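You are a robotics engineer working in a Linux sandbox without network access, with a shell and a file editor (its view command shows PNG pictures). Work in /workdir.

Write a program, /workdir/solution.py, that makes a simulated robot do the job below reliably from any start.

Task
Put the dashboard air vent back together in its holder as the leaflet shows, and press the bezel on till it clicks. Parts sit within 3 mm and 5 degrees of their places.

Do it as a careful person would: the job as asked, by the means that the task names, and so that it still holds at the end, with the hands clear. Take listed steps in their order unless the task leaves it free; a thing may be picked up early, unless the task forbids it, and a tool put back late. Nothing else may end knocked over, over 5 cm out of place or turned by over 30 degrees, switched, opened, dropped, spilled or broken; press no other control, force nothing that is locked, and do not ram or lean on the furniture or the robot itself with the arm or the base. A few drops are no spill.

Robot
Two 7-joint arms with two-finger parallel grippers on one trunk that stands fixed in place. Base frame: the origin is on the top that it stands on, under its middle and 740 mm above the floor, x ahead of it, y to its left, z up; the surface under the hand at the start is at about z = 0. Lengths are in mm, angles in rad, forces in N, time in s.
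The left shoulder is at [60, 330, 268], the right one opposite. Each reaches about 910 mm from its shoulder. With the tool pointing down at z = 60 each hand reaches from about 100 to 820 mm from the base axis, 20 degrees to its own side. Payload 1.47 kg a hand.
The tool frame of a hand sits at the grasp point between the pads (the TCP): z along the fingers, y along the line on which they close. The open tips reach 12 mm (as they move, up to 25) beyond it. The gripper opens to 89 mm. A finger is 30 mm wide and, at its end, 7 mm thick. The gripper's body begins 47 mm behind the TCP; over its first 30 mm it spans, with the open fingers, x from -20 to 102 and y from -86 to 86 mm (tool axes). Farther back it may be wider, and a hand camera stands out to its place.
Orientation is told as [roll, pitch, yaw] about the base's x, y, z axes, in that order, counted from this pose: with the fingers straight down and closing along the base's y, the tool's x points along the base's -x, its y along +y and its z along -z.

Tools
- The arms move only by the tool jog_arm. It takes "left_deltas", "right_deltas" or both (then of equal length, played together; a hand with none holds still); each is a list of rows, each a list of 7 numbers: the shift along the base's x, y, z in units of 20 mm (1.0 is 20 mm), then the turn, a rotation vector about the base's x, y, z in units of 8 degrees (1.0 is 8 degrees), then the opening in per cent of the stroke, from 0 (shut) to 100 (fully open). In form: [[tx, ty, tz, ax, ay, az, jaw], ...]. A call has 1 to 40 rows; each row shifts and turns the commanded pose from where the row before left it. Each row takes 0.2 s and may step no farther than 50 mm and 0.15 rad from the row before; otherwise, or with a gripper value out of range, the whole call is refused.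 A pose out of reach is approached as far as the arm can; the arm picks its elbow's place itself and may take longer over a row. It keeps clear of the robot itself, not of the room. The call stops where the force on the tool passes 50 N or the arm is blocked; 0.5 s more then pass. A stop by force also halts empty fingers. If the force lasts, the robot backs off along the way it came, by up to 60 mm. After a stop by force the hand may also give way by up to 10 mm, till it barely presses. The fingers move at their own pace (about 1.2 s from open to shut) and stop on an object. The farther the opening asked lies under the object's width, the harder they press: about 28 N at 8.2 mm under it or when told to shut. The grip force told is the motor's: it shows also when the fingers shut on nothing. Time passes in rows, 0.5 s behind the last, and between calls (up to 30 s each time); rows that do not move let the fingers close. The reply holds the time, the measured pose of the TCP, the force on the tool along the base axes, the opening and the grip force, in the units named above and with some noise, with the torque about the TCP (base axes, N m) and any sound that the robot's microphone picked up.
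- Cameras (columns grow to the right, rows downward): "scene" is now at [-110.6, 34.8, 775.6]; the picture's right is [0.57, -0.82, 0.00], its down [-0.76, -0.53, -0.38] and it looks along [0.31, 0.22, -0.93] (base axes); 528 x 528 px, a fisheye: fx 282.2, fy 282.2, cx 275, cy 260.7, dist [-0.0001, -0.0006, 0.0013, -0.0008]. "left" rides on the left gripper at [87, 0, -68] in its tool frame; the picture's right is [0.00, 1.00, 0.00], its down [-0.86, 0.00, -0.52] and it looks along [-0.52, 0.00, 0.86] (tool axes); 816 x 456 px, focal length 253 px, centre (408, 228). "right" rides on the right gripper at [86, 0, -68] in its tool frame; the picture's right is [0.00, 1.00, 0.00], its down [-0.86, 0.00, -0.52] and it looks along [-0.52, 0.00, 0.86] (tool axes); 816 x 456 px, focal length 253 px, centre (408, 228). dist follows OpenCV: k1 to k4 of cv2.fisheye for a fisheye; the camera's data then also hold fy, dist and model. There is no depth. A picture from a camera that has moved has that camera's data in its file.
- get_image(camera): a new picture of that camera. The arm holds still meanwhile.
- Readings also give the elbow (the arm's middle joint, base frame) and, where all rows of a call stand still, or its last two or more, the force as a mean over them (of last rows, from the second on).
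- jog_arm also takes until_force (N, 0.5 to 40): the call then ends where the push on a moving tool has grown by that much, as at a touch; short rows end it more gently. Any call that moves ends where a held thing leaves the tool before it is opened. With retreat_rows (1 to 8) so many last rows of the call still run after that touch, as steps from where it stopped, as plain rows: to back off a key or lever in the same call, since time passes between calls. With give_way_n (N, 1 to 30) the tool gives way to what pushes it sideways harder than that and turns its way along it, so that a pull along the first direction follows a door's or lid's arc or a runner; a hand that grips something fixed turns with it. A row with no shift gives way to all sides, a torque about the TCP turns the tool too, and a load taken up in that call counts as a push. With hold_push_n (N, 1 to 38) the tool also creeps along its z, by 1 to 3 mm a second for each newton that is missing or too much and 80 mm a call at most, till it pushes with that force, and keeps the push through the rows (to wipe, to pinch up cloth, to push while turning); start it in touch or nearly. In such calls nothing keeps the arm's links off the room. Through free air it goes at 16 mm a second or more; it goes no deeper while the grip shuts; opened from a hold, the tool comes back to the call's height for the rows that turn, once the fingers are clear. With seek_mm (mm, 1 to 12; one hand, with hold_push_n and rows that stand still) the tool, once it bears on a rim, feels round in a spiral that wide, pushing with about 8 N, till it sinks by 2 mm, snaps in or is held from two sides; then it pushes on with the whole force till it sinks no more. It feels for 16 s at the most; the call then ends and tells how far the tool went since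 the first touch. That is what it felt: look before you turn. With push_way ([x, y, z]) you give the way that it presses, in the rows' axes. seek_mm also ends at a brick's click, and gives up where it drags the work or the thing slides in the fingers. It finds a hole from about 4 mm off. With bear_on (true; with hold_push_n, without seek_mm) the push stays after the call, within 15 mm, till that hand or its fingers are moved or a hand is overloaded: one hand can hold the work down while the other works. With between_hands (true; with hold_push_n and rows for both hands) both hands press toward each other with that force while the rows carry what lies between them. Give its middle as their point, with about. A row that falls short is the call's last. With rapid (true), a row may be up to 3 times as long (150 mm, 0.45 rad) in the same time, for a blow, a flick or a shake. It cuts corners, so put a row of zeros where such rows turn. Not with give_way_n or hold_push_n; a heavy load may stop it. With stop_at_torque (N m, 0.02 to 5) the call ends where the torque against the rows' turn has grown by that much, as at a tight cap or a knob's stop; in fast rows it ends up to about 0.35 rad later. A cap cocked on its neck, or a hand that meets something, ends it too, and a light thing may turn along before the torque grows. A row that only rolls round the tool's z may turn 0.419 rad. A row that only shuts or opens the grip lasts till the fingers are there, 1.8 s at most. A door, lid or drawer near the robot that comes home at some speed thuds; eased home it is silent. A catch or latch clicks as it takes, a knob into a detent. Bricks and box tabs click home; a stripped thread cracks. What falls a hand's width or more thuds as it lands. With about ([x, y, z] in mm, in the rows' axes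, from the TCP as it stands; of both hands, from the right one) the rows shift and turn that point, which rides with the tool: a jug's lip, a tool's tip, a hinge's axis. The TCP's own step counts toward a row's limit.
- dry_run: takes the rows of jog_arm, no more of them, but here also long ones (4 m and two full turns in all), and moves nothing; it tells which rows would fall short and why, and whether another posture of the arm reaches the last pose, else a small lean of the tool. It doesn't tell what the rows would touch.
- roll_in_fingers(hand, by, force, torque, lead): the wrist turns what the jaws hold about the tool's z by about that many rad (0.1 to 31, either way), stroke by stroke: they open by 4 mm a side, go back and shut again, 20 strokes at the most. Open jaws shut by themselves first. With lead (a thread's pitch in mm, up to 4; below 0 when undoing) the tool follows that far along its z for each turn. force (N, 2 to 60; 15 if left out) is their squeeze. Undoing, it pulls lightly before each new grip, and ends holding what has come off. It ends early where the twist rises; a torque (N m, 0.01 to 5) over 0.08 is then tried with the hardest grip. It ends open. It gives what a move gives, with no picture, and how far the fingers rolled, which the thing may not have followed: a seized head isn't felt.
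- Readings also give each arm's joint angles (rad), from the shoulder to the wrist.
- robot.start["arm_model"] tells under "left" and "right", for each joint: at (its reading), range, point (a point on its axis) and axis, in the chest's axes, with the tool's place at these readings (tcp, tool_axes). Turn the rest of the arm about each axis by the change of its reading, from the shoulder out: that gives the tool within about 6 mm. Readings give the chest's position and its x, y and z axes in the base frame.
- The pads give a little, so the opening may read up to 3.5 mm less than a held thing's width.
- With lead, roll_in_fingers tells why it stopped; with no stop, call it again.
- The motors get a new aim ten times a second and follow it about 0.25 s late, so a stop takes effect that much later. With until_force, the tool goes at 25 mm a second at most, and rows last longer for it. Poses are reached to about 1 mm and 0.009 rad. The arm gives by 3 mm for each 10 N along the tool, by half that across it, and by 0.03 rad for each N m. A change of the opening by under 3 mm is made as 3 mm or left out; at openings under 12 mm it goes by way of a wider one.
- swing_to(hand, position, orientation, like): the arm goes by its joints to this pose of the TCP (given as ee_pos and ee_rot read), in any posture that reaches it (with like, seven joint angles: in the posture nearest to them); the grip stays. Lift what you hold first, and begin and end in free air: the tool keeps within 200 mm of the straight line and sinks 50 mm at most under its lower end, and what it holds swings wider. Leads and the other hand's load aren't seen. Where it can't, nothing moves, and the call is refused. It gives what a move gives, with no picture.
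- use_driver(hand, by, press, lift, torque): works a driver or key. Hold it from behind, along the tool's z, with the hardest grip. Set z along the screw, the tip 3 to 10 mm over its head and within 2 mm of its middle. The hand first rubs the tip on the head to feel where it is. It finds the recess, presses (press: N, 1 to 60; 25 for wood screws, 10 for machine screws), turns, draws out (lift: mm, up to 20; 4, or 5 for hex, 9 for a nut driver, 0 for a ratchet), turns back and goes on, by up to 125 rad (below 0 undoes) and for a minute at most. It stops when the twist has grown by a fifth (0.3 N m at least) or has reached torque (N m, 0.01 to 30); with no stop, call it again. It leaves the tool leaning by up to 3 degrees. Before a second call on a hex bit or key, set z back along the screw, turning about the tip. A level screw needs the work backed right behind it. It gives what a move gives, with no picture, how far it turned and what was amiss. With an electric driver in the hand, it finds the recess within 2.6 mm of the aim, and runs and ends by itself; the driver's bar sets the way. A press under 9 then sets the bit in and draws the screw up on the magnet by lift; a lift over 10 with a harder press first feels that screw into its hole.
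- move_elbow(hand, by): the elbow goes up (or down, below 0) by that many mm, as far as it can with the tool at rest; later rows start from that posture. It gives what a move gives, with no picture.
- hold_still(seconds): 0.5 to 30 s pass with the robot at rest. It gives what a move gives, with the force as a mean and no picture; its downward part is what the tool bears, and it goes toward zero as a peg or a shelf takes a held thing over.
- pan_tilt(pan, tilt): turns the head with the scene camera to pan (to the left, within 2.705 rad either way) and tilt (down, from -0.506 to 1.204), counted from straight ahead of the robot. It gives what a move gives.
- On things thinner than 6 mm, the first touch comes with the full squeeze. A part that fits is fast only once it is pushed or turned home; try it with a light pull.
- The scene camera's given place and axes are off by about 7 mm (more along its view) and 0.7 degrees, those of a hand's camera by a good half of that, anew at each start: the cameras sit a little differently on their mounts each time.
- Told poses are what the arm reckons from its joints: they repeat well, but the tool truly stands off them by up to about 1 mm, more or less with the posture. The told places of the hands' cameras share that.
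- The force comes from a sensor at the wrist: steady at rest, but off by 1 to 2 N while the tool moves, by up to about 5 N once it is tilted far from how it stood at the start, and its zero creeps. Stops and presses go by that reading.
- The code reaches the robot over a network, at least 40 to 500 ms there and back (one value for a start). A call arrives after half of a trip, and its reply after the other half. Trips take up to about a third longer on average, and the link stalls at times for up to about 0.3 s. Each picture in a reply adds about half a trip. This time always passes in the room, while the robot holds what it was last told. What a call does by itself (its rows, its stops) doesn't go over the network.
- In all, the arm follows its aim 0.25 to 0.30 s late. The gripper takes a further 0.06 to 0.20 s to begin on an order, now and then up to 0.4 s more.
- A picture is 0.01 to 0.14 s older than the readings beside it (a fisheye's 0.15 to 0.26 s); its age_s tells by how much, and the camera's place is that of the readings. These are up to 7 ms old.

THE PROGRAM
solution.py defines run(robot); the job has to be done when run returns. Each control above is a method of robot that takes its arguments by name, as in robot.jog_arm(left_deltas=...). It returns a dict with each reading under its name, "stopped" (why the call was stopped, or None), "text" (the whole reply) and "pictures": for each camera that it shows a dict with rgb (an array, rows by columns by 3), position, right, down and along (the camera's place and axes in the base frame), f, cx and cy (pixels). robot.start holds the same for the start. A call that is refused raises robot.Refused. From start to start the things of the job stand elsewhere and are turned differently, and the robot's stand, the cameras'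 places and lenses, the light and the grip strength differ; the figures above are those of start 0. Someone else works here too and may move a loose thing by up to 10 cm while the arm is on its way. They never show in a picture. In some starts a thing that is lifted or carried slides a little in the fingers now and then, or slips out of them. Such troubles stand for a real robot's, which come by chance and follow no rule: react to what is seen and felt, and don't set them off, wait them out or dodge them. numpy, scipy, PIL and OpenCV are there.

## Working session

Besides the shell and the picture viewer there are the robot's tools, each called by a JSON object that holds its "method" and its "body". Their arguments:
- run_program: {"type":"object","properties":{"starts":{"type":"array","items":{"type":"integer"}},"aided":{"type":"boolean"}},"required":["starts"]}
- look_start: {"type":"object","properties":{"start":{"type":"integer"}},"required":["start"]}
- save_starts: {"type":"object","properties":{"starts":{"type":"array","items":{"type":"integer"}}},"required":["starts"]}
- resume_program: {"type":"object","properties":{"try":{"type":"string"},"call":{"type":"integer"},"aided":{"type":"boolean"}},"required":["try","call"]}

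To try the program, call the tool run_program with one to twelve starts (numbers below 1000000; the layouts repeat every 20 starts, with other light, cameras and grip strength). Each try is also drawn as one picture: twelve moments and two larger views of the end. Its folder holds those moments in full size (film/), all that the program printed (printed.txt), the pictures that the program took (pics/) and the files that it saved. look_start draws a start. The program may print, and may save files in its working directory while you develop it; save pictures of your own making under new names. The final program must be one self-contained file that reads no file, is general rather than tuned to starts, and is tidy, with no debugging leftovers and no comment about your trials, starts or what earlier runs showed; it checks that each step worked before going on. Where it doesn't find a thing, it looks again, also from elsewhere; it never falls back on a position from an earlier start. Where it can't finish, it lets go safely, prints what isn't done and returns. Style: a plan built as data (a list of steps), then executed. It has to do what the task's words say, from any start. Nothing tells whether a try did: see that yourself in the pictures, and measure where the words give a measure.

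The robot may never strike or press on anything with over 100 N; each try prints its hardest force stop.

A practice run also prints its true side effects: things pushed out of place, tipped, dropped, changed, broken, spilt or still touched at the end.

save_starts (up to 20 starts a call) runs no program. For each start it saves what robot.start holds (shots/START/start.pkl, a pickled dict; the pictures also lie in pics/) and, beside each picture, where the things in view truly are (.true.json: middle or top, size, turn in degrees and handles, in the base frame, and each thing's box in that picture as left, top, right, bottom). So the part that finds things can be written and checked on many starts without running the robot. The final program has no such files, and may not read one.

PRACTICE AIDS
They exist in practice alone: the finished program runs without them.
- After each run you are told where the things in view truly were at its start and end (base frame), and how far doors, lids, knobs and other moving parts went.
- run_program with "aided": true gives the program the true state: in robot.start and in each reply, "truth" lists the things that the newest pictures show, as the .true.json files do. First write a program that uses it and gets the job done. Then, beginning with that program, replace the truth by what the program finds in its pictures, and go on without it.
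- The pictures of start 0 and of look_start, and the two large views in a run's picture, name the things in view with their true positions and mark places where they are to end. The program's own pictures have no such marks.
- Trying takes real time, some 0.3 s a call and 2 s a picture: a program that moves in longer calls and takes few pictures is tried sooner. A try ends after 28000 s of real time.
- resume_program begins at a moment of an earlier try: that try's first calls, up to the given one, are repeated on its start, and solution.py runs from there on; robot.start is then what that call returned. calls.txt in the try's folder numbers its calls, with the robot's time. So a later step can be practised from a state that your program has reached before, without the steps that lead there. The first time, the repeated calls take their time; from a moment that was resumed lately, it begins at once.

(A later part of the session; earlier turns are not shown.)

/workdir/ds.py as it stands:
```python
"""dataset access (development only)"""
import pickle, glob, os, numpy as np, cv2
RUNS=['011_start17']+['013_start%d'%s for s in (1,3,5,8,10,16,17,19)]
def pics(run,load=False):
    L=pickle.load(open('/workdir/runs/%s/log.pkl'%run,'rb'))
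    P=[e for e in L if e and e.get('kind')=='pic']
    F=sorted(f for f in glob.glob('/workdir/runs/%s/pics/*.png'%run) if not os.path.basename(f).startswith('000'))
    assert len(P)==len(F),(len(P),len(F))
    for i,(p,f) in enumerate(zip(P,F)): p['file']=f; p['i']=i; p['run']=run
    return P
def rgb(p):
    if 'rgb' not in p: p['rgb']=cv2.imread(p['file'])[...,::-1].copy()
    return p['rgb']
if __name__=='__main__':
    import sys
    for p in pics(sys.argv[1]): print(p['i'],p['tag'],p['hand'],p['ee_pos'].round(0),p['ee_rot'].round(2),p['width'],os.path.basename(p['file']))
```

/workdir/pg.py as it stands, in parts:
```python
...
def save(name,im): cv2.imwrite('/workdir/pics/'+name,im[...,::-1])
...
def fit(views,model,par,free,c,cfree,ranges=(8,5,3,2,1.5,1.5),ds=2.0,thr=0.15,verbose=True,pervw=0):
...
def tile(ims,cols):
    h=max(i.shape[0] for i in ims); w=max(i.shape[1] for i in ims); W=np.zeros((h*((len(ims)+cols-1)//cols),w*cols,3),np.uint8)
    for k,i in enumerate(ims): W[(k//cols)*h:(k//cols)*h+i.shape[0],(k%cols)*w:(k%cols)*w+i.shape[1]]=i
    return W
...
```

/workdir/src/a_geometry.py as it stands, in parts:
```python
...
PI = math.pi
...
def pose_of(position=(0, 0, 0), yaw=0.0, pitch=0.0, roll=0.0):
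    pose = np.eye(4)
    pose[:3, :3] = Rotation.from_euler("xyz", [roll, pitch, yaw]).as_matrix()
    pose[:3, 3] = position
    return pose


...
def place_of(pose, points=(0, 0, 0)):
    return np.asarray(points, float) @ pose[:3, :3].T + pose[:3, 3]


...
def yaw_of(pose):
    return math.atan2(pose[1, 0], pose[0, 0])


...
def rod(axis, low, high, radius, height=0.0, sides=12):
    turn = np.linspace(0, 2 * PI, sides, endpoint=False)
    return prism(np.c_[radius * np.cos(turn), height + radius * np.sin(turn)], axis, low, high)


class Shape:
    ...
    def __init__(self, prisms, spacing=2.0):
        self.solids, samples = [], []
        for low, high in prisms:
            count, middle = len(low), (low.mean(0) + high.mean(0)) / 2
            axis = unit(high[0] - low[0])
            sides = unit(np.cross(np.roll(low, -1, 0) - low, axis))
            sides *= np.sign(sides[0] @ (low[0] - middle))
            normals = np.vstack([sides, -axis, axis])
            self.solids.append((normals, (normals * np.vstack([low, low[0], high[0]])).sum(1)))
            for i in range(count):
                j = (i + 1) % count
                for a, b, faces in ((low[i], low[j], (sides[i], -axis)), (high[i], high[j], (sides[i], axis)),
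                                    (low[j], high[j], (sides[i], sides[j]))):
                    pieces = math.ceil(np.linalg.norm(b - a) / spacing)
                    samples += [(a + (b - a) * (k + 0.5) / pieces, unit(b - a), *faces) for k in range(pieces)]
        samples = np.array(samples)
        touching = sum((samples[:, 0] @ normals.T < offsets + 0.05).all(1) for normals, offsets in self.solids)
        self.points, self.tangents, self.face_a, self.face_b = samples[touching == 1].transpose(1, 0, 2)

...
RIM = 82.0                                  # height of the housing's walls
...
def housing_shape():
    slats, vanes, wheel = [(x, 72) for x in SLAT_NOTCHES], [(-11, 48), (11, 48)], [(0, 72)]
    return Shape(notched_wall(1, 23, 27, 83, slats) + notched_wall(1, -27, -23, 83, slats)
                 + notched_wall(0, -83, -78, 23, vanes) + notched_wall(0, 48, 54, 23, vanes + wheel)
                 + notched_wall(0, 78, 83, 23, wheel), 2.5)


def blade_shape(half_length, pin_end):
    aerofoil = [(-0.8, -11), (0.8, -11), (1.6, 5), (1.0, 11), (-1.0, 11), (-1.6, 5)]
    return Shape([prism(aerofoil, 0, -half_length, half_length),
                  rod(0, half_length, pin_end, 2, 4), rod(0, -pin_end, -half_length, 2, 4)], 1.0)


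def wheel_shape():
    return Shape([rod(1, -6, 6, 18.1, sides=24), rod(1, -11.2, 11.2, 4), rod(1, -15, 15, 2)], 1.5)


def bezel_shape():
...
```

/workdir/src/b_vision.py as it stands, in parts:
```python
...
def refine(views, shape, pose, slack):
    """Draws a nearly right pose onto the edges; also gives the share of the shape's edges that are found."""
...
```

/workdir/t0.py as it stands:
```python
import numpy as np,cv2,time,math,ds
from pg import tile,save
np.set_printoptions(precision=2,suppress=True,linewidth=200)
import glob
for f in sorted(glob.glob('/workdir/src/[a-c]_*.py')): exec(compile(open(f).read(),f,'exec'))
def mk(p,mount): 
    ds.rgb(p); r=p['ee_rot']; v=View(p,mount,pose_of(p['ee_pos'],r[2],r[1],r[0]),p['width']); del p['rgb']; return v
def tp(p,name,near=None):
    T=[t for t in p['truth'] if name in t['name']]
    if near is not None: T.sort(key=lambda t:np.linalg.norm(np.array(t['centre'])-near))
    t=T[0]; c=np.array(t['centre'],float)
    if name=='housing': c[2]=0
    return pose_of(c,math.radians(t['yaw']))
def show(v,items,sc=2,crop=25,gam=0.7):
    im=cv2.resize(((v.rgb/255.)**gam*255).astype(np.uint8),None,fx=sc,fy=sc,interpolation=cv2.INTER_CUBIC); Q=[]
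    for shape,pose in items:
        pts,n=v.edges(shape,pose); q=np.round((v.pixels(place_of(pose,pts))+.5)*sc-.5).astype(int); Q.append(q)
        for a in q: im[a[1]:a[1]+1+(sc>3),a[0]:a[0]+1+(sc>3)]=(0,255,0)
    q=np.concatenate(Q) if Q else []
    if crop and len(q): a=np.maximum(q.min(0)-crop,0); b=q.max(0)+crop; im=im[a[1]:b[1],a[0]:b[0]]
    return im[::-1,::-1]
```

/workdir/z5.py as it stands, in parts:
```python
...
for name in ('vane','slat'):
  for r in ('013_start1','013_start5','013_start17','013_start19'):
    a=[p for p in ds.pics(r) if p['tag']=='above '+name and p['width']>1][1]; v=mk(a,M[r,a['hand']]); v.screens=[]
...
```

View /workdir/pics/a.png

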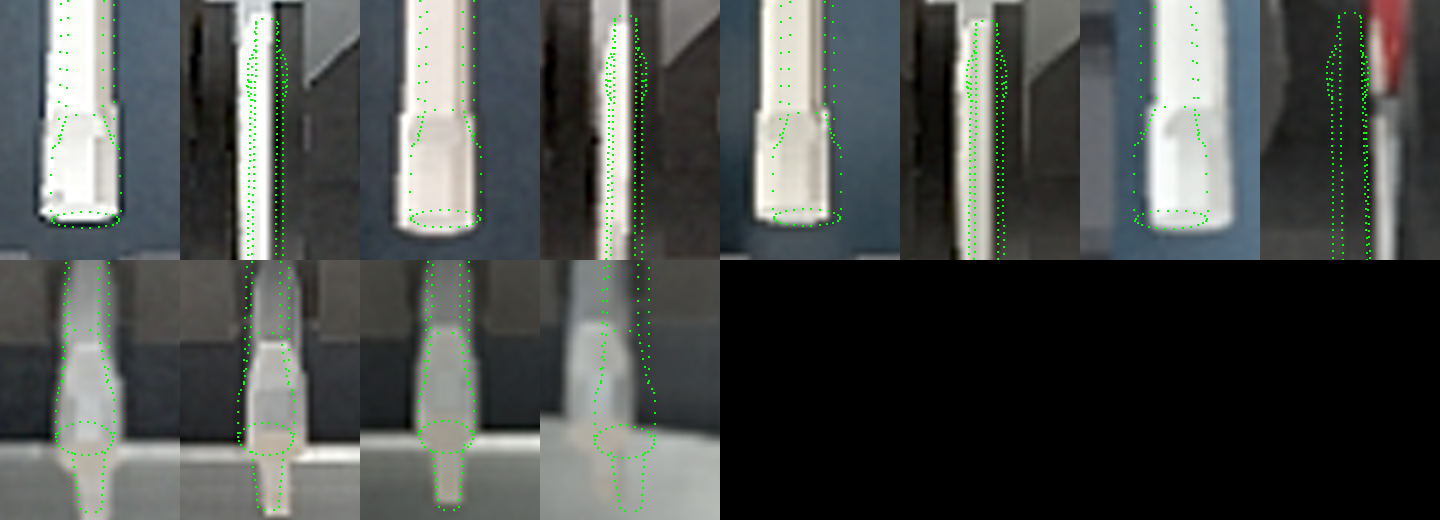

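```bash
cd /workdir; python3 - <<'E'
s=open('src/a_geometry.py').read()
s=s.replace("aerofoil = [(-0.8, -11), (0.8, -11), (1.6, 5), (1.0, 11), (-1.0, 11), (-1.6, 5)]","aerofoil = [(-1.0, -11), (1.0, -11), (1.7, 5), (1.25, 11), (-1.25, 11), (-1.7, 5)]")
s=s.replace("rod(0, half_length, pin_end, 2, 4), rod(0, -pin_end, -half_length, 2, 4)","rod(0, half_length, pin_end, 2.2, 4), rod(0, -pin_end, -half_length, 2.2, 4)")
s=s.replace("self.solids, samples = [], []","self.prisms, self.solids, samples = prisms, [], []")
s+='''def pale(rgb):
    return np.log(rgb.min(-1) + 20)


def dark(rgb):
    return -np.log(rgb.max(-1) + 20)


def red(rgb):
    return np.log(rgb[..., 0] + 20) - np.log(rgb[..., 1:].max(-1) + 20)


@dataclass
class Rest:
    """A way in which a thing lies about, and how to pick it out in a picture."""
    height: float       # of the thing's origin
    roll: float
    face: float         # height of the face that the probes lie on
    probes: list        # pairs of patches (x, y, half length, half width): in the thing's paint, and not in it
    yaws: int           # how many directions are tried in half a turn
    twins: tuple        # turns that look the same to the probes
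    slack: tuple


def blade_rests(half_length):
    third, yaws = half_length / 3 - 1, round(1.3 * half_length + 10)
    middles, ends = (-2 * third, 0, 2 * third), (-half_length - 11, half_length + 11)
    on_edge = [([(x, 0, third, 0.5)], [(x, -4, third, 1), (x, 4, third, 1)]) for x in middles]
    on_edge += [([(0, 0, 3 * third, 0.5)], [(x, 0, 3, 1)]) for x in ends]
    on_face = [([(x, y, third, 3)], [(x, 3 * y, third, 2)]) for x in middles for y in (-5, 5)]
    on_face += [([(0, 0, 3 * third, 8)], [(x, 0, 3, 8)]) for x in ends]
    return [Rest(15, 0, 26, on_edge, yaws, (0,), (7, 3, 0, 0, 0, 0.06)),
            Rest(6, PI / 2, 7, on_face, yaws // 2, (0, PI), (7, 0, 5, 0, 0.15, 0))]


HOUSING = housing_shape()
HOUSING_REST = Rest(0, 0, RIM, [([(0, 0, 83, 27)], [(0, -45, 83, 15), (0, 45, 83, 15), (-100, 0, 15, 27),
                                                    (100, 0, 15, 27)])], 36, (0, PI), (22, 22, 6, 0, 0, 0.1))
WHEEL_PROBES = [([(0, 0, 12, 12)], [(x, y, 6, 6)]) for x, y in ((36, 0), (-36, 0), (0, 36), (0, -36))]
WHEEL_RESTS = [Rest(22, 0, 22, WHEEL_PROBES, 1, tuple(np.arange(6) * PI / 6), (7, 7, 0, 0, 0, 0.3)),
               Rest(17, 1.06, 17, WHEEL_PROBES, 1, tuple(np.arange(8) * PI / 4), (7, 5, 5, 0.1, 0.35, 0.2))]
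BEZEL_PROBES = [([(0, y, 80, 3)], [(0, 0, 40, 6), (0, 1.8 * y, 80, 3)]) for y in (-25, 25)]
BEZEL_PROBES += [([(x, 0, 4, 25)], [(0, 0, 40, 6), (1.3 * x, 0, 4, 25)]) for x in (-80, 80)]
BEZEL_RESTS = [Rest(11, 0, 18, BEZEL_PROBES, 45, (0, PI), (8, 6, 0, 0, 0, 0.05))]


'''
open('src/a_geometry.py','w').write(s)
E
cat > src/c_find.py <<'E'
def paint_map(view, paint, centre, height, radius):
    """How strongly a level square round a centre shows a paint, at 1 mm a pixel."""
    image = paint(cv2.GaussianBlur(view.rgb, (0, 0), 0.6))
    neutral = float(np.median(image))
    image[int(0.9 * len(image)):] = neutral
    for shape, pose in view.screens:
        for corners in shape.prisms:
            outline = view.pixels(place_of(pose, corners.reshape(-1, 3))).clip(-4000, 4000)
            cv2.fillConvexPoly(image, cv2.convexHull(outline.astype(np.int32)), neutral)
    steps = np.arange(-radius, radius + 1.0)
    x, y = np.meshgrid(centre[0] + steps, centre[1] + steps)
    pixels = view.pixels(np.dstack([x, y, np.full_like(x, height)])).astype(np.float32)
    return cv2.remap(image, pixels, None, cv2.INTER_LINEAR, borderValue=neutral)


def hunches(view, paint, rest, centre, radius, count):
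    """Rough poses within a radius of a centre where all of a rest's probes show the paint."""
    half = radius + int(max(abs(x) + length for _, outer in rest.probes for x, _, length, _ in outer))
    plan = paint_map(view, paint, centre, rest.face, half)
    best, best_yaw = np.full(plan.shape, -np.inf), np.zeros(plan.shape)
    for yaw in np.arange(rest.yaws) * PI / rest.yaws:
        turn = cv2.getRotationMatrix2D((half, half), math.degrees(yaw), 1)
        turned = cv2.warpAffine(plan, turn, plan.shape, borderMode=cv2.BORDER_REPLICATE)

        def mean(patches):
            return sum(np.roll(cv2.blur(turned, (2 * int(length) + 1, 2 * int(width) + 1)), (-int(y), -int(x)), (0, 1))
                       for x, y, length, width in patches) / len(patches)

        response = np.min([mean(inner) - mean(outer) for inner, outer in rest.probes], axis=0)
        response = cv2.warpAffine(response, turn, plan.shape, flags=cv2.INTER_LINEAR | cv2.WARP_INVERSE_MAP)
        best_yaw[response > best] = yaw
        best = np.maximum(best, response)
    y, x = np.mgrid[-half:half + 1, -half:half + 1]
    best[np.hypot(x, y) > radius] = 0
    found = []
    while len(found) < count and best.max() > 0.12:
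        at = np.unravel_index(best.argmax(), best.shape)
        found.append((pose_of((centre[0] + x[at], centre[1] + y[at], rest.height), best_yaw[at]), best[at]))
        best[np.hypot(x - x[at], y - y[at]) < 14] = 0
    return found


def detect(view, shape, paint, rests, centre, radius, count=8):
    """Things of a shape that a picture shows within a radius of a centre, as (pose, support), the clearest first."""
    found = []
    for rest in rests:
        for rough, resp in hunches(view, paint, rest, centre, radius, count):
            fits = [fit([view], shape, rough @ pose_of(yaw=twin, roll=rest.roll), rest.slack) for twin in rest.twins]
            found.append(max(fits, key=lambda one: one[1]) + (resp, rest.roll, sorted(f[1] for f in fits)))
    return sorted(found, key=lambda one: -one[1])


E
cat > t5.py <<'E'
from t0 import *
import pickle,sys
M=pickle.load(open('mounts.pkl','rb'))
K=dict(housing=(HOUSING,dark,[HOUSING_REST],3),slat=(blade_shape(22.2,26),pale,blade_rests(22.2),8),vane=(blade_shape(62,66),pale,blade_rests(62),4),wheel=(wheel_shape(),red,WHEEL_RESTS,2),bezel=(bezel_shape(),dark,BEZEL_RESTS,2))
name=sys.argv[1]; tag=sys.argv[2]; hand=sys.argv[3]; sh,paint,rests,cnt=K[name]
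for r in ds.RUNS[1:]:
    for p in [p for p in ds.pics(r) if p['tag']==tag and p['hand']==hand][:1]:
        v=mk(p,np.zeros(6) if name=='housing' else M[r,hand]); t=time.time()
        if name!='housing':
            try: v.screens.append((HOUSING,tp(p,'housing')))
            except IndexError: pass
        c=p['ee_pos'][:2] if tag!='survey' or hand=='left' or name=='housing' else (250,-80)
        F=detect(v,sh,paint,rests,c,260 if name=='housing' else 170,cnt); s=''
        for pose,sup,resp,roll,tw in F:
            T=[t for t in p['truth'] if name in t['name']]; t_=min(T,key=lambda t:np.linalg.norm(np.array(t['centre'][:2])-pose[:2,3])); d=np.linalg.norm(np.array(t_['centre'][:2])-pose[:2,3])
            per=360 if name in('housing','bezel') else 180; dy=(math.degrees(yaw_of(pose))-t_['yaw']-(90 if name=='wheel' else 0)+per/2)%per-per/2
            ok=d<8 and abs(dy)<5 and (roll>0)==(t_['tilt']>40)
            s+=' %s%s%.2f/%.2f'%('+' if ok else '-','F' if roll else '',sup,resp)+('(%.0f)'%d if d>2 and d<30 else '')+('[%.2f]'%tw[-2] if len(tw)==2 and ok else '')
        print(r[4:],'%.1fs'%(time.time()-t),s)
E
for a in "housing survey right" "vane survey right" "slat survey left" "wheel tray right" "bezel tray right" "bezel survey right"; do echo $a; python3 t5.py $a; done
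```

```text
housing survey right
start1 1.4s  +0.83/0.81[0.68] +0.83/0.91[0.54] +0.83/0.77[0.50]
start3 1.3s  +0.77/0.86(6)[0.49] +0.77/0.78(6)[0.59] +0.77/0.73(6)[0.49]
start5 1.4s  +0.81/0.79(2)[0.51] +0.80/0.92(2)[0.50] +0.80/0.82(2)[0.64]
start8 1.3s  +0.79/0.90(4)[0.52] +0.79/0.81(4)[0.60] +0.79/0.77(4)[0.55]
start10 1.4s  +0.82/0.83[0.67] +0.82/0.76[0.52] +0.82/0.90[0.60]
start16 1.3s  +0.90/0.66[0.57] +0.90/0.59[0.69] +0.90/0.60[0.56]
start17 1.3s  +0.81/0.76[0.48] +0.81/0.81[0.66] +0.81/0.91[0.47]
start19 1.6s  +0.83/0.61(4)[0.55] +0.83/0.66(4)[0.55] +0.34/0.58(6)[0.29]
vane survey right
start1 2.4s  +0.89/0.21 +0.81/0.30 -F0.64/0.13 -0.63/0.22 -0.48/0.27
start3 1.8s  -0.88/0.21 +0.86/0.21 +0.68/0.30 -0.40/0.19
start5 2.6s  +0.95/0.24 +0.90/0.34 -0.64/0.29(25) -0.63/0.23(29) -F0.63/0.13 -F0.61/0.13
start8 1.8s  +0.90/0.28 +0.87/0.32 -0.67/0.32 -0.56/0.25
start10 2.2s  +0.98/0.36(2) +0.91/0.26(2) -0.90/0.24 -0.90/0.22(19) -F0.36/0.13
start16 2.2s  -0.85/0.22(16) -0.76/0.25 +0.71/0.25(2) -0.58/0.22(23)
start17 2.4s  +0.93/0.29 +0.75/0.28 -0.62/0.25 -F0.61/0.14 -0.58/0.20(25)
start19 2.0s  +0.93/0.33 -0.75/0.24 -0.63/0.42 -0.62/0.23
slat survey left
start1 2.3s  +0.94/0.66 +0.92/0.64 +0.86/0.62 +0.84/0.55 +0.82/0.63 +0.68/0.37 +0.68/0.56 -F0.55/0.19(29) -0.45/0.39 -F0.44/0.15(28) -F0.42/0.13(17) -F0.40/0.14(17)
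start3 2.6s  +0.92/0.70 +0.91/0.57 +0.90/0.74 +0.88/0.64 +0.81/0.66 +0.78/0.45(7) +0.74/0.68 -F0.62/0.15(15) -F0.57/0.13(28) -F0.54/0.14(27) -0.51/0.43 -F0.51/0.13 -F0.44/0.14
start5 2.1s  +0.95/0.74 +0.91/0.64 +0.90/0.83 +0.82/0.74 +0.80/0.52 +0.79/0.69 +0.79/0.67 -F0.55/0.15(28) -F0.52/0.14 -F0.43/0.13(15) -0.40/0.39
start8 2.3s  +0.96/0.71 +0.94/0.64 +0.93/0.86 +0.83/0.75 +0.81/0.85 +0.81/0.62 +0.74/0.43(5) +0.66/0.42(5) -F0.53/0.14(14) -F0.51/0.12 -F0.49/0.15(29) -F0.47/0.14
start10 2.4s  +0.95/0.76 +0.93/0.69 +0.90/0.69 +0.87/0.80 +0.82/0.72 +0.75/0.65 +0.72/0.42(4) -0.59/0.44(9) -F0.51/0.12(18) -F0.51/0.13 -F0.37/0.13(29)
start16 1.9s  +0.97/0.67 +0.95/0.67 +0.82/0.61 +0.81/0.59 +0.73/0.57 +0.61/0.36 +0.60/0.54 -F0.52/0.13(14) -F0.41/0.12(14) -0.33/0.42
start17 2.6s  +0.92/0.68 +0.90/0.56 +0.90/0.71 +0.87/0.65 +0.85/0.71 +0.64/0.72 -F0.59/0.19(29) -0.54/0.38(21) -F0.51/0.17(28) -F0.48/0.17 -F0.45/0.14 -F0.42/0.15(13) -0.36/0.42
start19 2.4s  +0.95/0.61 +0.90/0.69 +0.87/0.59(2) +0.84/0.58 +0.76/0.62(3) +0.64/0.62(3) -F0.54/0.16 +0.48/0.38(4) -F0.41/0.15 -F0.40/0.15(28) -F0.37/0.12(14) -0.33/0.39
wheel tray right
start1 3.5s  +0.71/0.46 +0.70/0.70 -F0.60/0.71(4) -F0.56/0.50(7)
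start3 3.4s  +0.79/0.72 +0.78/0.42 -F0.62/0.73(5) -F0.60/0.46(3)
start5 3.5s  +0.72/0.43 +0.69/0.74 -F0.60/0.50(10) -F0.55/0.75
start8 3.1s  +0.68/0.43 +0.66/0.72 -F0.61/0.73(3) -F0.60/0.50(5)
start10 3.2s  +0.78/0.75 +0.78/0.50 -F0.64/0.52(2) -F0.58/0.76
start16 3.2s  +0.66/0.50 +0.63/0.64 -F0.57/0.65(4) -F0.55/0.53(5)
start17 3.4s  +0.69/0.79 +0.69/0.57 -F0.57/0.56(3) -F0.56/0.79(3)
start19 3.1s  +0.72/0.52 +0.70/0.69 -F0.51/0.70(5) -F0.51/0.58(5)
bezel tray right
start1 0.9s  +0.76/0.48[0.69] -0.31/0.18
start3 0.9s  +0.63/0.50[0.59] +0.40/0.19(4)[0.38]
start5 0.9s  +0.63/0.47[0.39] -0.34/0.20
start8 0.9s  +0.66/0.51[0.60] -0.35/0.28(14)
start10 1.0s  +0.65/0.43(2)[0.57] -0.36/0.20(15)
start16 1.0s  +0.63/0.36[0.48] -0.38/0.13
start17 1.0s  +0.72/0.46[0.35] -0.35/0.17
start19 0.9s  +0.39/0.23(5)[0.39] +0.38/0.40(3)[0.36]
bezel survey right
start1 1.0s  +0.92/0.47[0.84] +0.91/0.26[0.84]
start3 0.9s  +0.88/0.24[0.75] +0.85/0.41[0.74]
start5 1.0s  +0.73/0.43[0.69] -0.50/0.26
start8 0.9s  +0.80/0.45[0.75] -0.43/0.21
start10 1.0s  +0.87/0.64(3)[0.80] -0.54/0.18(7)
start16 1.0s  +0.80/0.46(2)[0.74] -0.44/0.17(3)
start17 1.0s  +0.91/0.43[0.83] -0.52/0.19(2)
start19 1.1s  +0.77/0.29[0.73] -0.28/0.18
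```

```bash
cd /workdir; cat > z6.py <<'E'
from t0 import *
import pickle,sys
M=pickle.load(open('mounts.pkl','rb')); sh=blade_shape(62,66); ims=[]
for r in ('013_start3','013_start10','013_start16','013_start19'):
    p=ds.pics(r)[0]; v=mk(p,M[r,'right']); v.screens.append((HOUSING,tp(p,'housing')))
    F=detect(v,sh,pale,blade_rests(62),(250,-80),170,4)
    im=show(v,[(sh,f[0]) for f in F],2,0,1.0).copy()
    for f in F:
        u,w=v.pixels(f[0][:3,3]); cv2.putText(im,'%.2f'%f[1],(int((816-u)*2),int((456-w)*2)),0,.5,(255,0,0),1)
    ims.append(im[380:900,600:1350])
save('a.png',tile(ims,2))
E
python3 z6.py
```

```text
(no output)
```

View /workdir/pics/a.png

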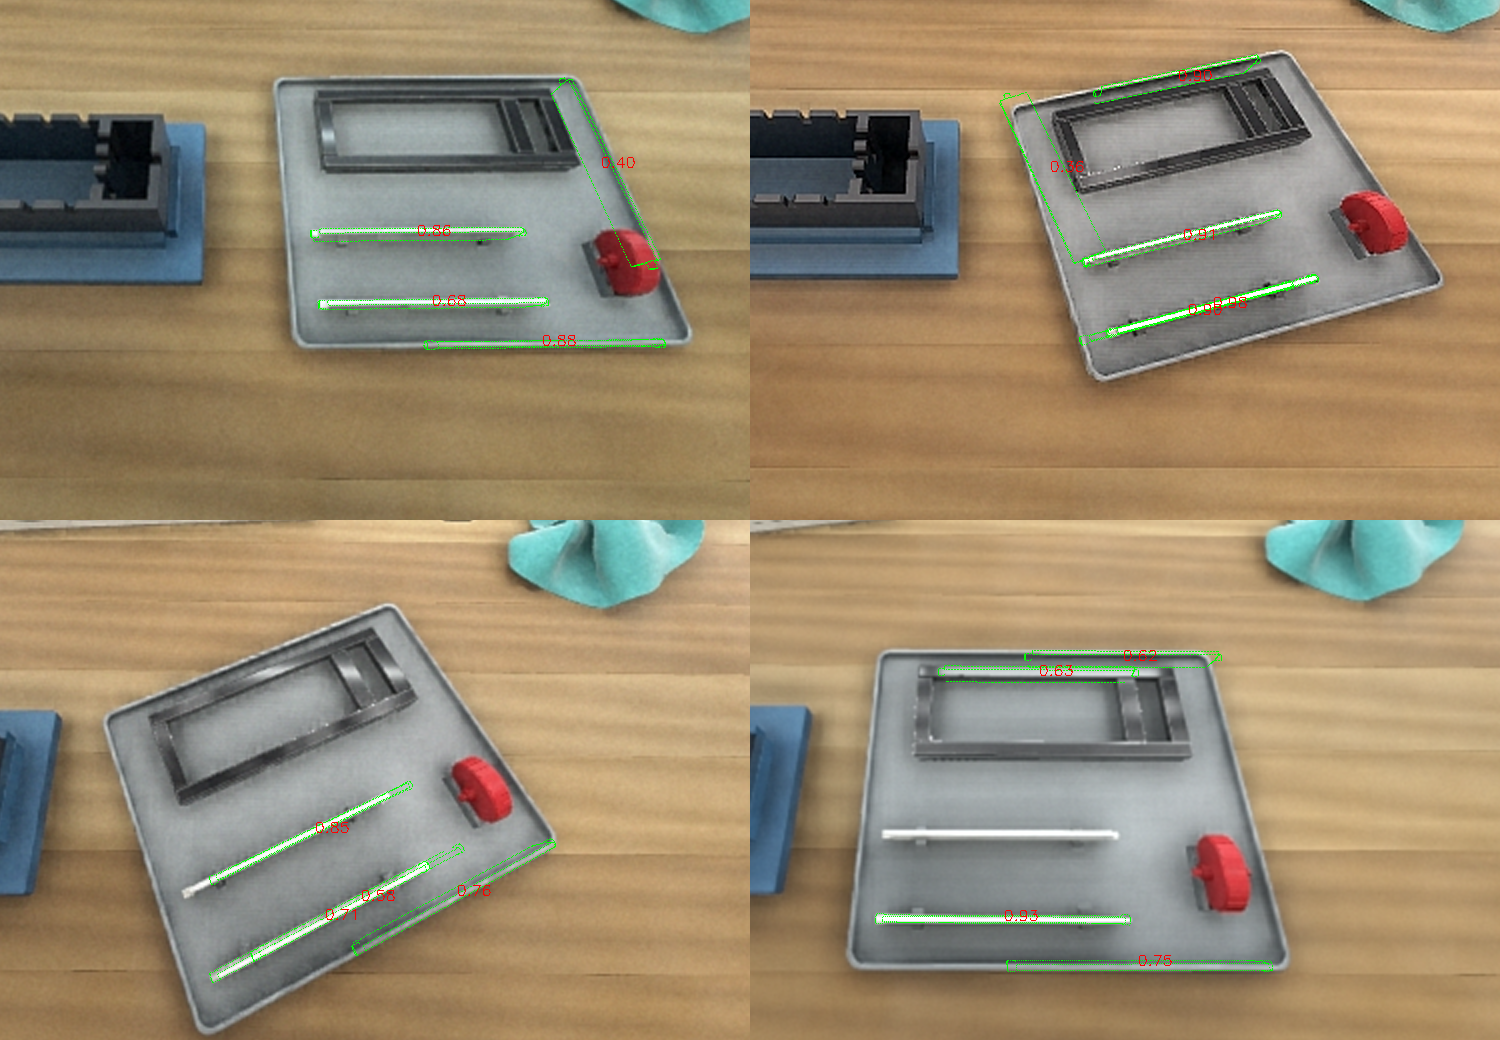

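```bash
cd /workdir; python3 - <<'E'
s=open('src/a_geometry.py').read()
s=s.replace("on_edge += [([(0, 0, 3 * third, 0.5)], [(x, 0, 3, 1)]) for x in ends]","on_edge += [([(x, 0, third, 0.5)], [(end, y, 3, 1)]) for x, end in zip(middles[::2], ends) for y in (-3, 0, 3)]")
open('src/a_geometry.py','w').write(s)
s=open('src/c_find.py').read()
s=s.replace('''            found.append(max(fits, key=lambda one: one[1]) + (resp, rest.roll, sorted(f[1] for f in fits)))
''','''            pose, _ = max(fits, key=lambda one: one[1])
            level = pose_of(pose[:3, 3])
            fits = [refine([view], shape, turn @ pose, rest.slack) for turn in (np.eye(4), level @ pose_of(yaw=PI) @ np.linalg.inv(level))]
            found.append(max(fits, key=lambda one: one[1]) + (resp, rest.roll, sorted(f[1] for f in fits)))
''')
open('src/c_find.py','w').write(s)
E
for a in "vane survey right" "bezel tray right"; do echo $a; python3 t5.py $a; done; sed -i 's/260 if name==.housing. else 170/260 if name=="housing" else 170 if tag[:4]!="over" else 40/' t5.py;  for n in vane wheel bezel; do echo over $n; python3 t5.py $n "over $n" right; done; python3 - <<'E'
import ds,pickle,numpy as np
np.set_printoptions(precision=2,suppress=True,linewidth=200)
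st=pickle.load(open('shots/0/start.pkl','rb')); print(np.array(st['arm_model']['left']['range']).T)
for r in ('013_start1','013_start19'):
  for p in ds.pics(r):
    if p['tag'] in('cal','survey','check slat','over wheel','press'): print(p['hand'],p['ee_pos'].round(0),p['ee_rot'][2].round(2),p['q'])
E
```

```text
vane survey right
start1 4.1s  +0.90/0.19[0.90] +0.81/0.31[0.81] -0.75/0.22 -F0.64/0.13 -0.47/0.27
start3 2.7s  +0.86/0.22[0.86] +0.68/0.32[0.68] -0.67/0.16 -0.39/0.20
start5 4.2s  +0.95/0.21[0.95] +0.90/0.34[0.90] -F0.63/0.13 -0.61/0.19 -F0.61/0.13 -0.45/0.19
start8 2.8s  +0.90/0.25[0.90] +0.87/0.27[0.87] +0.87/0.22[0.87] -0.39/0.20
start10 4.1s  +0.98/0.33(2)[0.98] +0.91/0.26(2)[0.91] -0.52/0.17 -0.48/0.20 -F0.38/0.13
start16 3.2s  +0.98/0.21(2)[0.98] -0.75/0.22 +0.71/0.25(2)[0.71] +0.68/0.16(3)[0.68]
start17 3.6s  +0.94/0.24[0.93] -0.65/0.17(16) -F0.60/0.14 -0.51/0.18 -0.47/0.17
start19 3.1s  +0.93/0.30[0.93] -0.62/0.41 +0.59/0.22[0.59] -0.45/0.24
bezel tray right
start1 1.4s  +0.77/0.48[0.68] -0.32/0.18
start3 1.3s  +0.68/0.50[0.61] +0.42/0.19(4)[0.38]
start5 1.2s  +0.62/0.47[0.54] -0.36/0.20
start8 1.2s  +0.67/0.51[0.61] -0.35/0.28(14)
start10 1.1s  +0.69/0.43(2)[0.62] -0.36/0.20(15)
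start16 1.1s  +0.63/0.36[0.56] -0.41/0.13
start17 1.1s  +0.79/0.46[0.72] -0.35/0.17
start19 1.1s  +0.39/0.40(3)[0.34] +0.38/0.23(5)[0.34]
over vane
start1 1.0s  +0.97/0.28[0.97] +0.94/0.36[0.94] -0.79/0.15(15)
start3 1.0s  +0.98/0.34[0.98] +0.95/0.39[0.95] -0.73/0.14(28)
start5 0.8s  +0.95/0.41[0.95] +0.94/0.32[0.94]
start8 1.2s  +0.97/0.33[0.97] +0.96/0.22[0.96] +0.93/0.44[0.93] -0.80/0.14(15)
start10 1.0s  +0.98/0.27[0.98] +0.94/0.35[0.94] -0.79/0.17(16)
start16 0.4s 
start17 1.5s  +0.97/0.29[0.97] +0.95/0.29[0.95] -0.80/0.14(14) -0.76/0.14(27) -F0.23/0.15(17)
start19 0.4s 
over wheel
start1 3.5s  +0.91/0.48[0.91] +0.91/0.35[0.91] -F0.46/0.37(9) -F0.44/0.51(4)
start3 3.7s  +0.87/0.48[0.87] +0.58/0.36(3)[0.58] -F0.45/0.51(4) -F0.44/0.38(4)
start5 3.7s  +0.93/0.36[0.93] +0.92/0.48[0.92] -F0.54/0.37(14) -F0.42/0.50(7)
start8 3.1s  +0.93/0.48[0.93] +0.93/0.34[0.93] -F0.47/0.37(11) -F0.38/0.51(6)
start10 3.1s  +0.87/0.54[0.87] +0.62/0.40(6)[0.62] -F0.51/0.41(5) -F0.45/0.57(5)
start16 3.2s  +0.91/0.61[0.91] +0.65/0.45(5)[0.65] -F0.49/0.63(7) -F0.43/0.47(8)
start17 3.6s  +0.89/0.54[0.89] +0.89/0.38[0.89] -F0.54/0.42(14) -F0.45/0.57(3)
start19 3.2s  +0.90/0.49[0.90] +0.90/0.33[0.90] -F0.45/0.36(10) -F0.43/0.52(5)
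over bezel
start1 0.8s  +0.69/0.54[0.63] -0.53/0.26(9)
start3 0.8s  +0.66/0.66[0.60] -0.49/0.25(10)
start5 0.8s  +0.68/0.60[0.61] -0.49/0.30(10)
start8 0.8s  +0.73/0.69[0.61] +0.58/0.27(5)[0.53]
start10 1.0s  +0.65/0.43(3)[0.58] -0.51/0.22
start16 1.0s  +0.69/0.50[0.62] -0.35/0.21(7)
start17 0.8s  +0.70/0.64[0.65] -0.31/0.27(7)
start19 0.8s  +0.66/0.65[0.59] -0.32/0.26(6)
[[-3.05 -2.02 -3.05 -0.05 -3.05 -1.66 -3.05]
 [ 3.05  2.06  3.05  3.16  3.05  3.11  3.05]]
right [230.  40. 270.] -0.0 [ 0.92 -0.24  0.2   2.16  0.05  1.21 -2.04]
right [275. 150. 130.] 0.0 [ 0.93  0.3   0.23  1.95 -0.09  0.9  -1.93]
right [225. 150. 130.] -3.15 [ 1.33  0.24 -0.1   2.04  0.03  0.86  1.22]
right [250. 150. 130.] -1.57 [ 1.15  0.26  0.04  2.   -0.01  0.87 -0.37]
left [249. 380. 200.] -1.57 [-0.01 -0.39 -0.18  2.5   3.06 -1.02 -1.7 ]
left [251. 150. 130.] -1.57 [ 1.71 -0.07 -0.91  2.4   3.06 -0.79 -0.71]
left [225. 151. 130.] -3.14 [ 1.99 -0.22 -1.03  2.47  2.88 -0.81 -1.99]
left [248. 160. 135.] -1.57 [ 1.63 -0.12 -0.83  2.42  3.01 -0.81 -0.68]
right [ 213. -197.  135.] -3.1 [ 0.76 -0.97 -0.04  3.04 -0.05  1.07  0.72]
right [248. 151. 111.] -2.6 [ 1.19  0.3   0.01  2.02 -0.    0.83  0.66]
right [230.  40. 270.] 0.0 [ 0.87 -0.24  0.24  2.17  0.06  1.21 -2.05]
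right [225. 250. 131.] -0.0 [ 1.03  0.56  0.33  1.58 -0.2   1.03 -1.72]
right [221. 250. 130.] -0.26 [ 1.1   0.55  0.25  1.59 -0.15  1.02 -1.48]
right [221. 250. 130.] -0.27 [ 1.1   0.55  0.25  1.59 -0.15  1.02 -1.47]
left [201. 480. 200.] -1.57 [-0.21 -0.4  -0.45  2.48  2.94 -1.03 -2.1 ]
left [200. 366. 164.] -1.57 [ 1.01 -0.9  -0.69  2.8   2.57 -1.18 -0.79]
left [176. 250. 130.] -3.14 [ 1.83 -0.82 -0.74  2.86  2.54 -1.04 -1.53]
left [200. 259. 135.] -1.56 [ 0.67 -0.43 -0.14  2.74  3.06 -0.83 -0.97]
right [159. -95. 135.] -3.15 [ 0.88 -0.69  0.32  2.89  0.24  0.93  0.98]
right [198. 249. 112.] -2.59 [ 0.95  0.59  0.47  1.63 -0.31  1.    0.98]
```

```bash
cd /workdir; for s in 1 5 16 19; do echo == $s; sed -n '/^BEZEL/,$p' runs/013_start$s/out.txt | grep -E "down|PUT|touch|heard|above" | cut -c1-150 | head -12; done; grep -h "      !" runs/013*/out.txt | sed 's/ *! [0-9.]* //; s/[0-9.]\+/N/g' | sort | uniq -c | sort -rn | head -20; python3 - <<'E'
import pickle
seen=set()
for r in ('013_start3','013_start16','013_start5'):
  for e in pickle.load(open('/workdir/runs/%s/log.pkl'%r,'rb')):
    if e and 'reply' in e:
        st=e['reply']['stopped']; t=[l for l in e['reply']['text'].split('\n') if 'reach' in l or 'heard' in l]
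        import re
        k=re.sub(r'[-0-9.]+','N',str(st)+str(t))[:150]
        if k not in seen: seen.add(k); print(repr(st),'|',t)
E
```

```text
== 1
   held above [ 0.3 -0.1 17.1] tilt 0 yaw -90.0 w 60.1 27.1
   down 0 [array([-0.4,  0.1])] [ -0.5  -0.7 102.8] STOP F [ 0.3 -0.2  0.5]
   held down [ 0.7  0.5 17.8] tilt 0 yaw -90.0 w 60.1 26.8
   PUT bezel [ 0.  0. 85.] -90.0 0
   touch [248.9 151.3 104.5]
      ! 322.4 heard: snap
== 5
   held above [ 0.1 -1.3 18.3] tilt 0 yaw -90.0 w 60.0 26.8
   down 0 [array([-0.4,  0. ])] [  0.4  -0.1 105.5] STOP F [ 0.8 -0.3  0.2]
   held down [ 0.1 -0.4 18.5] tilt 0 yaw -90.0 w 60.0 27.6
   down 1.2 [array([ 0.6, -0.6])] [  1.3  -1.2 104.1] STOP F [-0.2 -0.3  1. ]
   held down [-0.  -1.3 19.1] tilt 0 yaw -90.0 w 60.0 27.4
   down -1.2 [array([-0.3,  1. ])] [  0.9   1.  103.8] STOP F [-0.1  0.4  0.7]
   held down [ 0.2 -0.9 18.8] tilt 0 yaw -90.0 w 60.0 27.6
   PUT bezel [ 0.  0. 85.] -90.0 0
   touch [248.4 151.  105.3]
      ! 256.9 heard: snap
== 16
   held above [-1.4  0.6 16.7] tilt 0 yaw -90.0 w 60.0 26.9
   down 0 [array([ 0.1, -0.1])] [  0.3   0.3 104.8] STOP F [-0.3  0.1  0.9]
   held down [-0.4  0.7 16.8] tilt 0 yaw -90.0 w 60.0 26.2
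   down 1.2 [array([ 0.1, -0.1])] [ -0.5   0.3 105. ] STOP F [-0.3  0.1  1.3]
   held down [-0.6  0.5 17. ] tilt 0 yaw -90.0 w 60.0 26.9
   down -1.2 [array([0.2, 0.8])] [  0.1   0.8 104.9] STOP F [-0.2  0.4  1.1]
   held down [-0.7  0.8 16.9] tilt 0 yaw -90.0 w 60.0 26.6
   down 2.4 [array([ 0.2, -1. ])] [ -0.1  -1.1 113.1] STOP F [-0.4 -0.3  1.1]
   held down [-1.3  0.1 17.1] tilt 0 yaw -90.0 w 60.0 27.1
   down -2.4 [array([0.7, 1.6])] [  0.2   1.7 112.2] STOP F [-0.2  0.  -0.3]
   held down [-0.4  0.8 17.2] tilt 0 yaw -90.0 w 60.0 27.1
   down 3.6 [array([-0.1, -1.1])] [ -0.6  -1.4 112.9] STOP F [-0.4 -0.3  1.3]
== 19
   held above [ 0.5 -0.5 24.6] tilt 2 yaw -90.0 w 60.0 27.0
   down 0 [array([-0.2, -0.6])] [  0.4  -0.4 111.8] STOP F [0.3 0.2 0.6]
   held down [ 0.5 -0.5 23.8] tilt 2 yaw -90.0 w 60.0 26.8
   down 1.2 [array([-0.2, -0.5])] [  0.4  -1.5 111.6] STOP F [ 0.4 -0.6  1. ]
   held down [ 0.4 -0.5 24.6] tilt 2 yaw -90.0 w 60.0 27.1
   down -1.2 [array([-0.5,  0.7])] [  0.2   1.  111.6] STOP F [0.2 0.  0.3]
   held down [ 0.3 -0.3 24.6] tilt 2 yaw -90.0 w 60.0 27.2
   down 2.4 [array([-0.2, -1.1])] [ -0.1  -0.7 116.1] STOP F [ 0.3  0.  -0.4]
   held down [ 0.3 -0.  24.1] tilt 2 yaw -90.0 w 60.0 26.3
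   down -2.4 [array([0.6, 0.6])] [  0.1   2.  111.2] STOP F [0.6 0.2 0.6]
   held down [ 0.5 -0.2 24.2] tilt 2 yaw -90.0 w 60.0 27.1
   down 3.6 [array([ 0.2, -1.1])] [ -0.5  -1.3 115.4] STOP F [ 0.1 -0.3  0.3]
     50 stops so far: N
     43 right hand out of reach, approached as far as the arm can: row N (row N: the arm would mee
     37 stopped in row N (right hand): the force on the tool changed by as much as was asked; the 
     29 stopped in row N (left hand): the force on the tool changed by as much as was asked; the c
     28 left hand out of reach, approached as far as the arm can: row N (row N: the arm would meet
      8 heard: snap
      3 stopped in row N (right hand): the force on the tool changed by as much as was asked; the
      3 stopped in row N (left hand): the held thing left the tool; the commanded pose is now the 
      2 right hand out of reach, approached as far as the arm can: row N (row N: the arm would m
      1 stopped in row N (right hand): the held thing left the tool; the commanded pose is now the
      1 stopped in row N (left hand): the arm was blocked (arm near the robot's body); the command
None | []
'stopped in row 3 (right hand): the held thing left the tool; the commanded pose is now the measured one' | []
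'stopped in row 3 (left hand): the held thing left the tool; the commanded pose is now the measured one' | []
None | ["left hand out of reach, approached as far as the arm can: row 2 (row 2: the arm would meet the robot's body; short by 3.0 mm and 0.052 rad)"]
"stopped in row 4 (left hand): the force on the tool changed by as much as was asked; the commanded pose now lies on the row's line, as far along as the tool got" | []
None | ["right hand out of reach, approached as far as the arm can: row 1 (row 1: the arm would meet the robot's body; short by 3.0 mm and 0.0 rad)"]
"stopped in row 8 (right hand): the force on the tool changed by as much as was asked; the commanded pose now lies on the row's line, as far along as the tool got" | []
None | ['heard: snap']
None | ['right hand out of reach, approached as far as the arm can: row 3 (row 3: the arm would meet the other arm; short by 2.0 mm and 0.14 rad)']
"stopped in row 5 (left hand): the arm was blocked (arm near the robot's body); the commanded pose is now the measured one" | []
```

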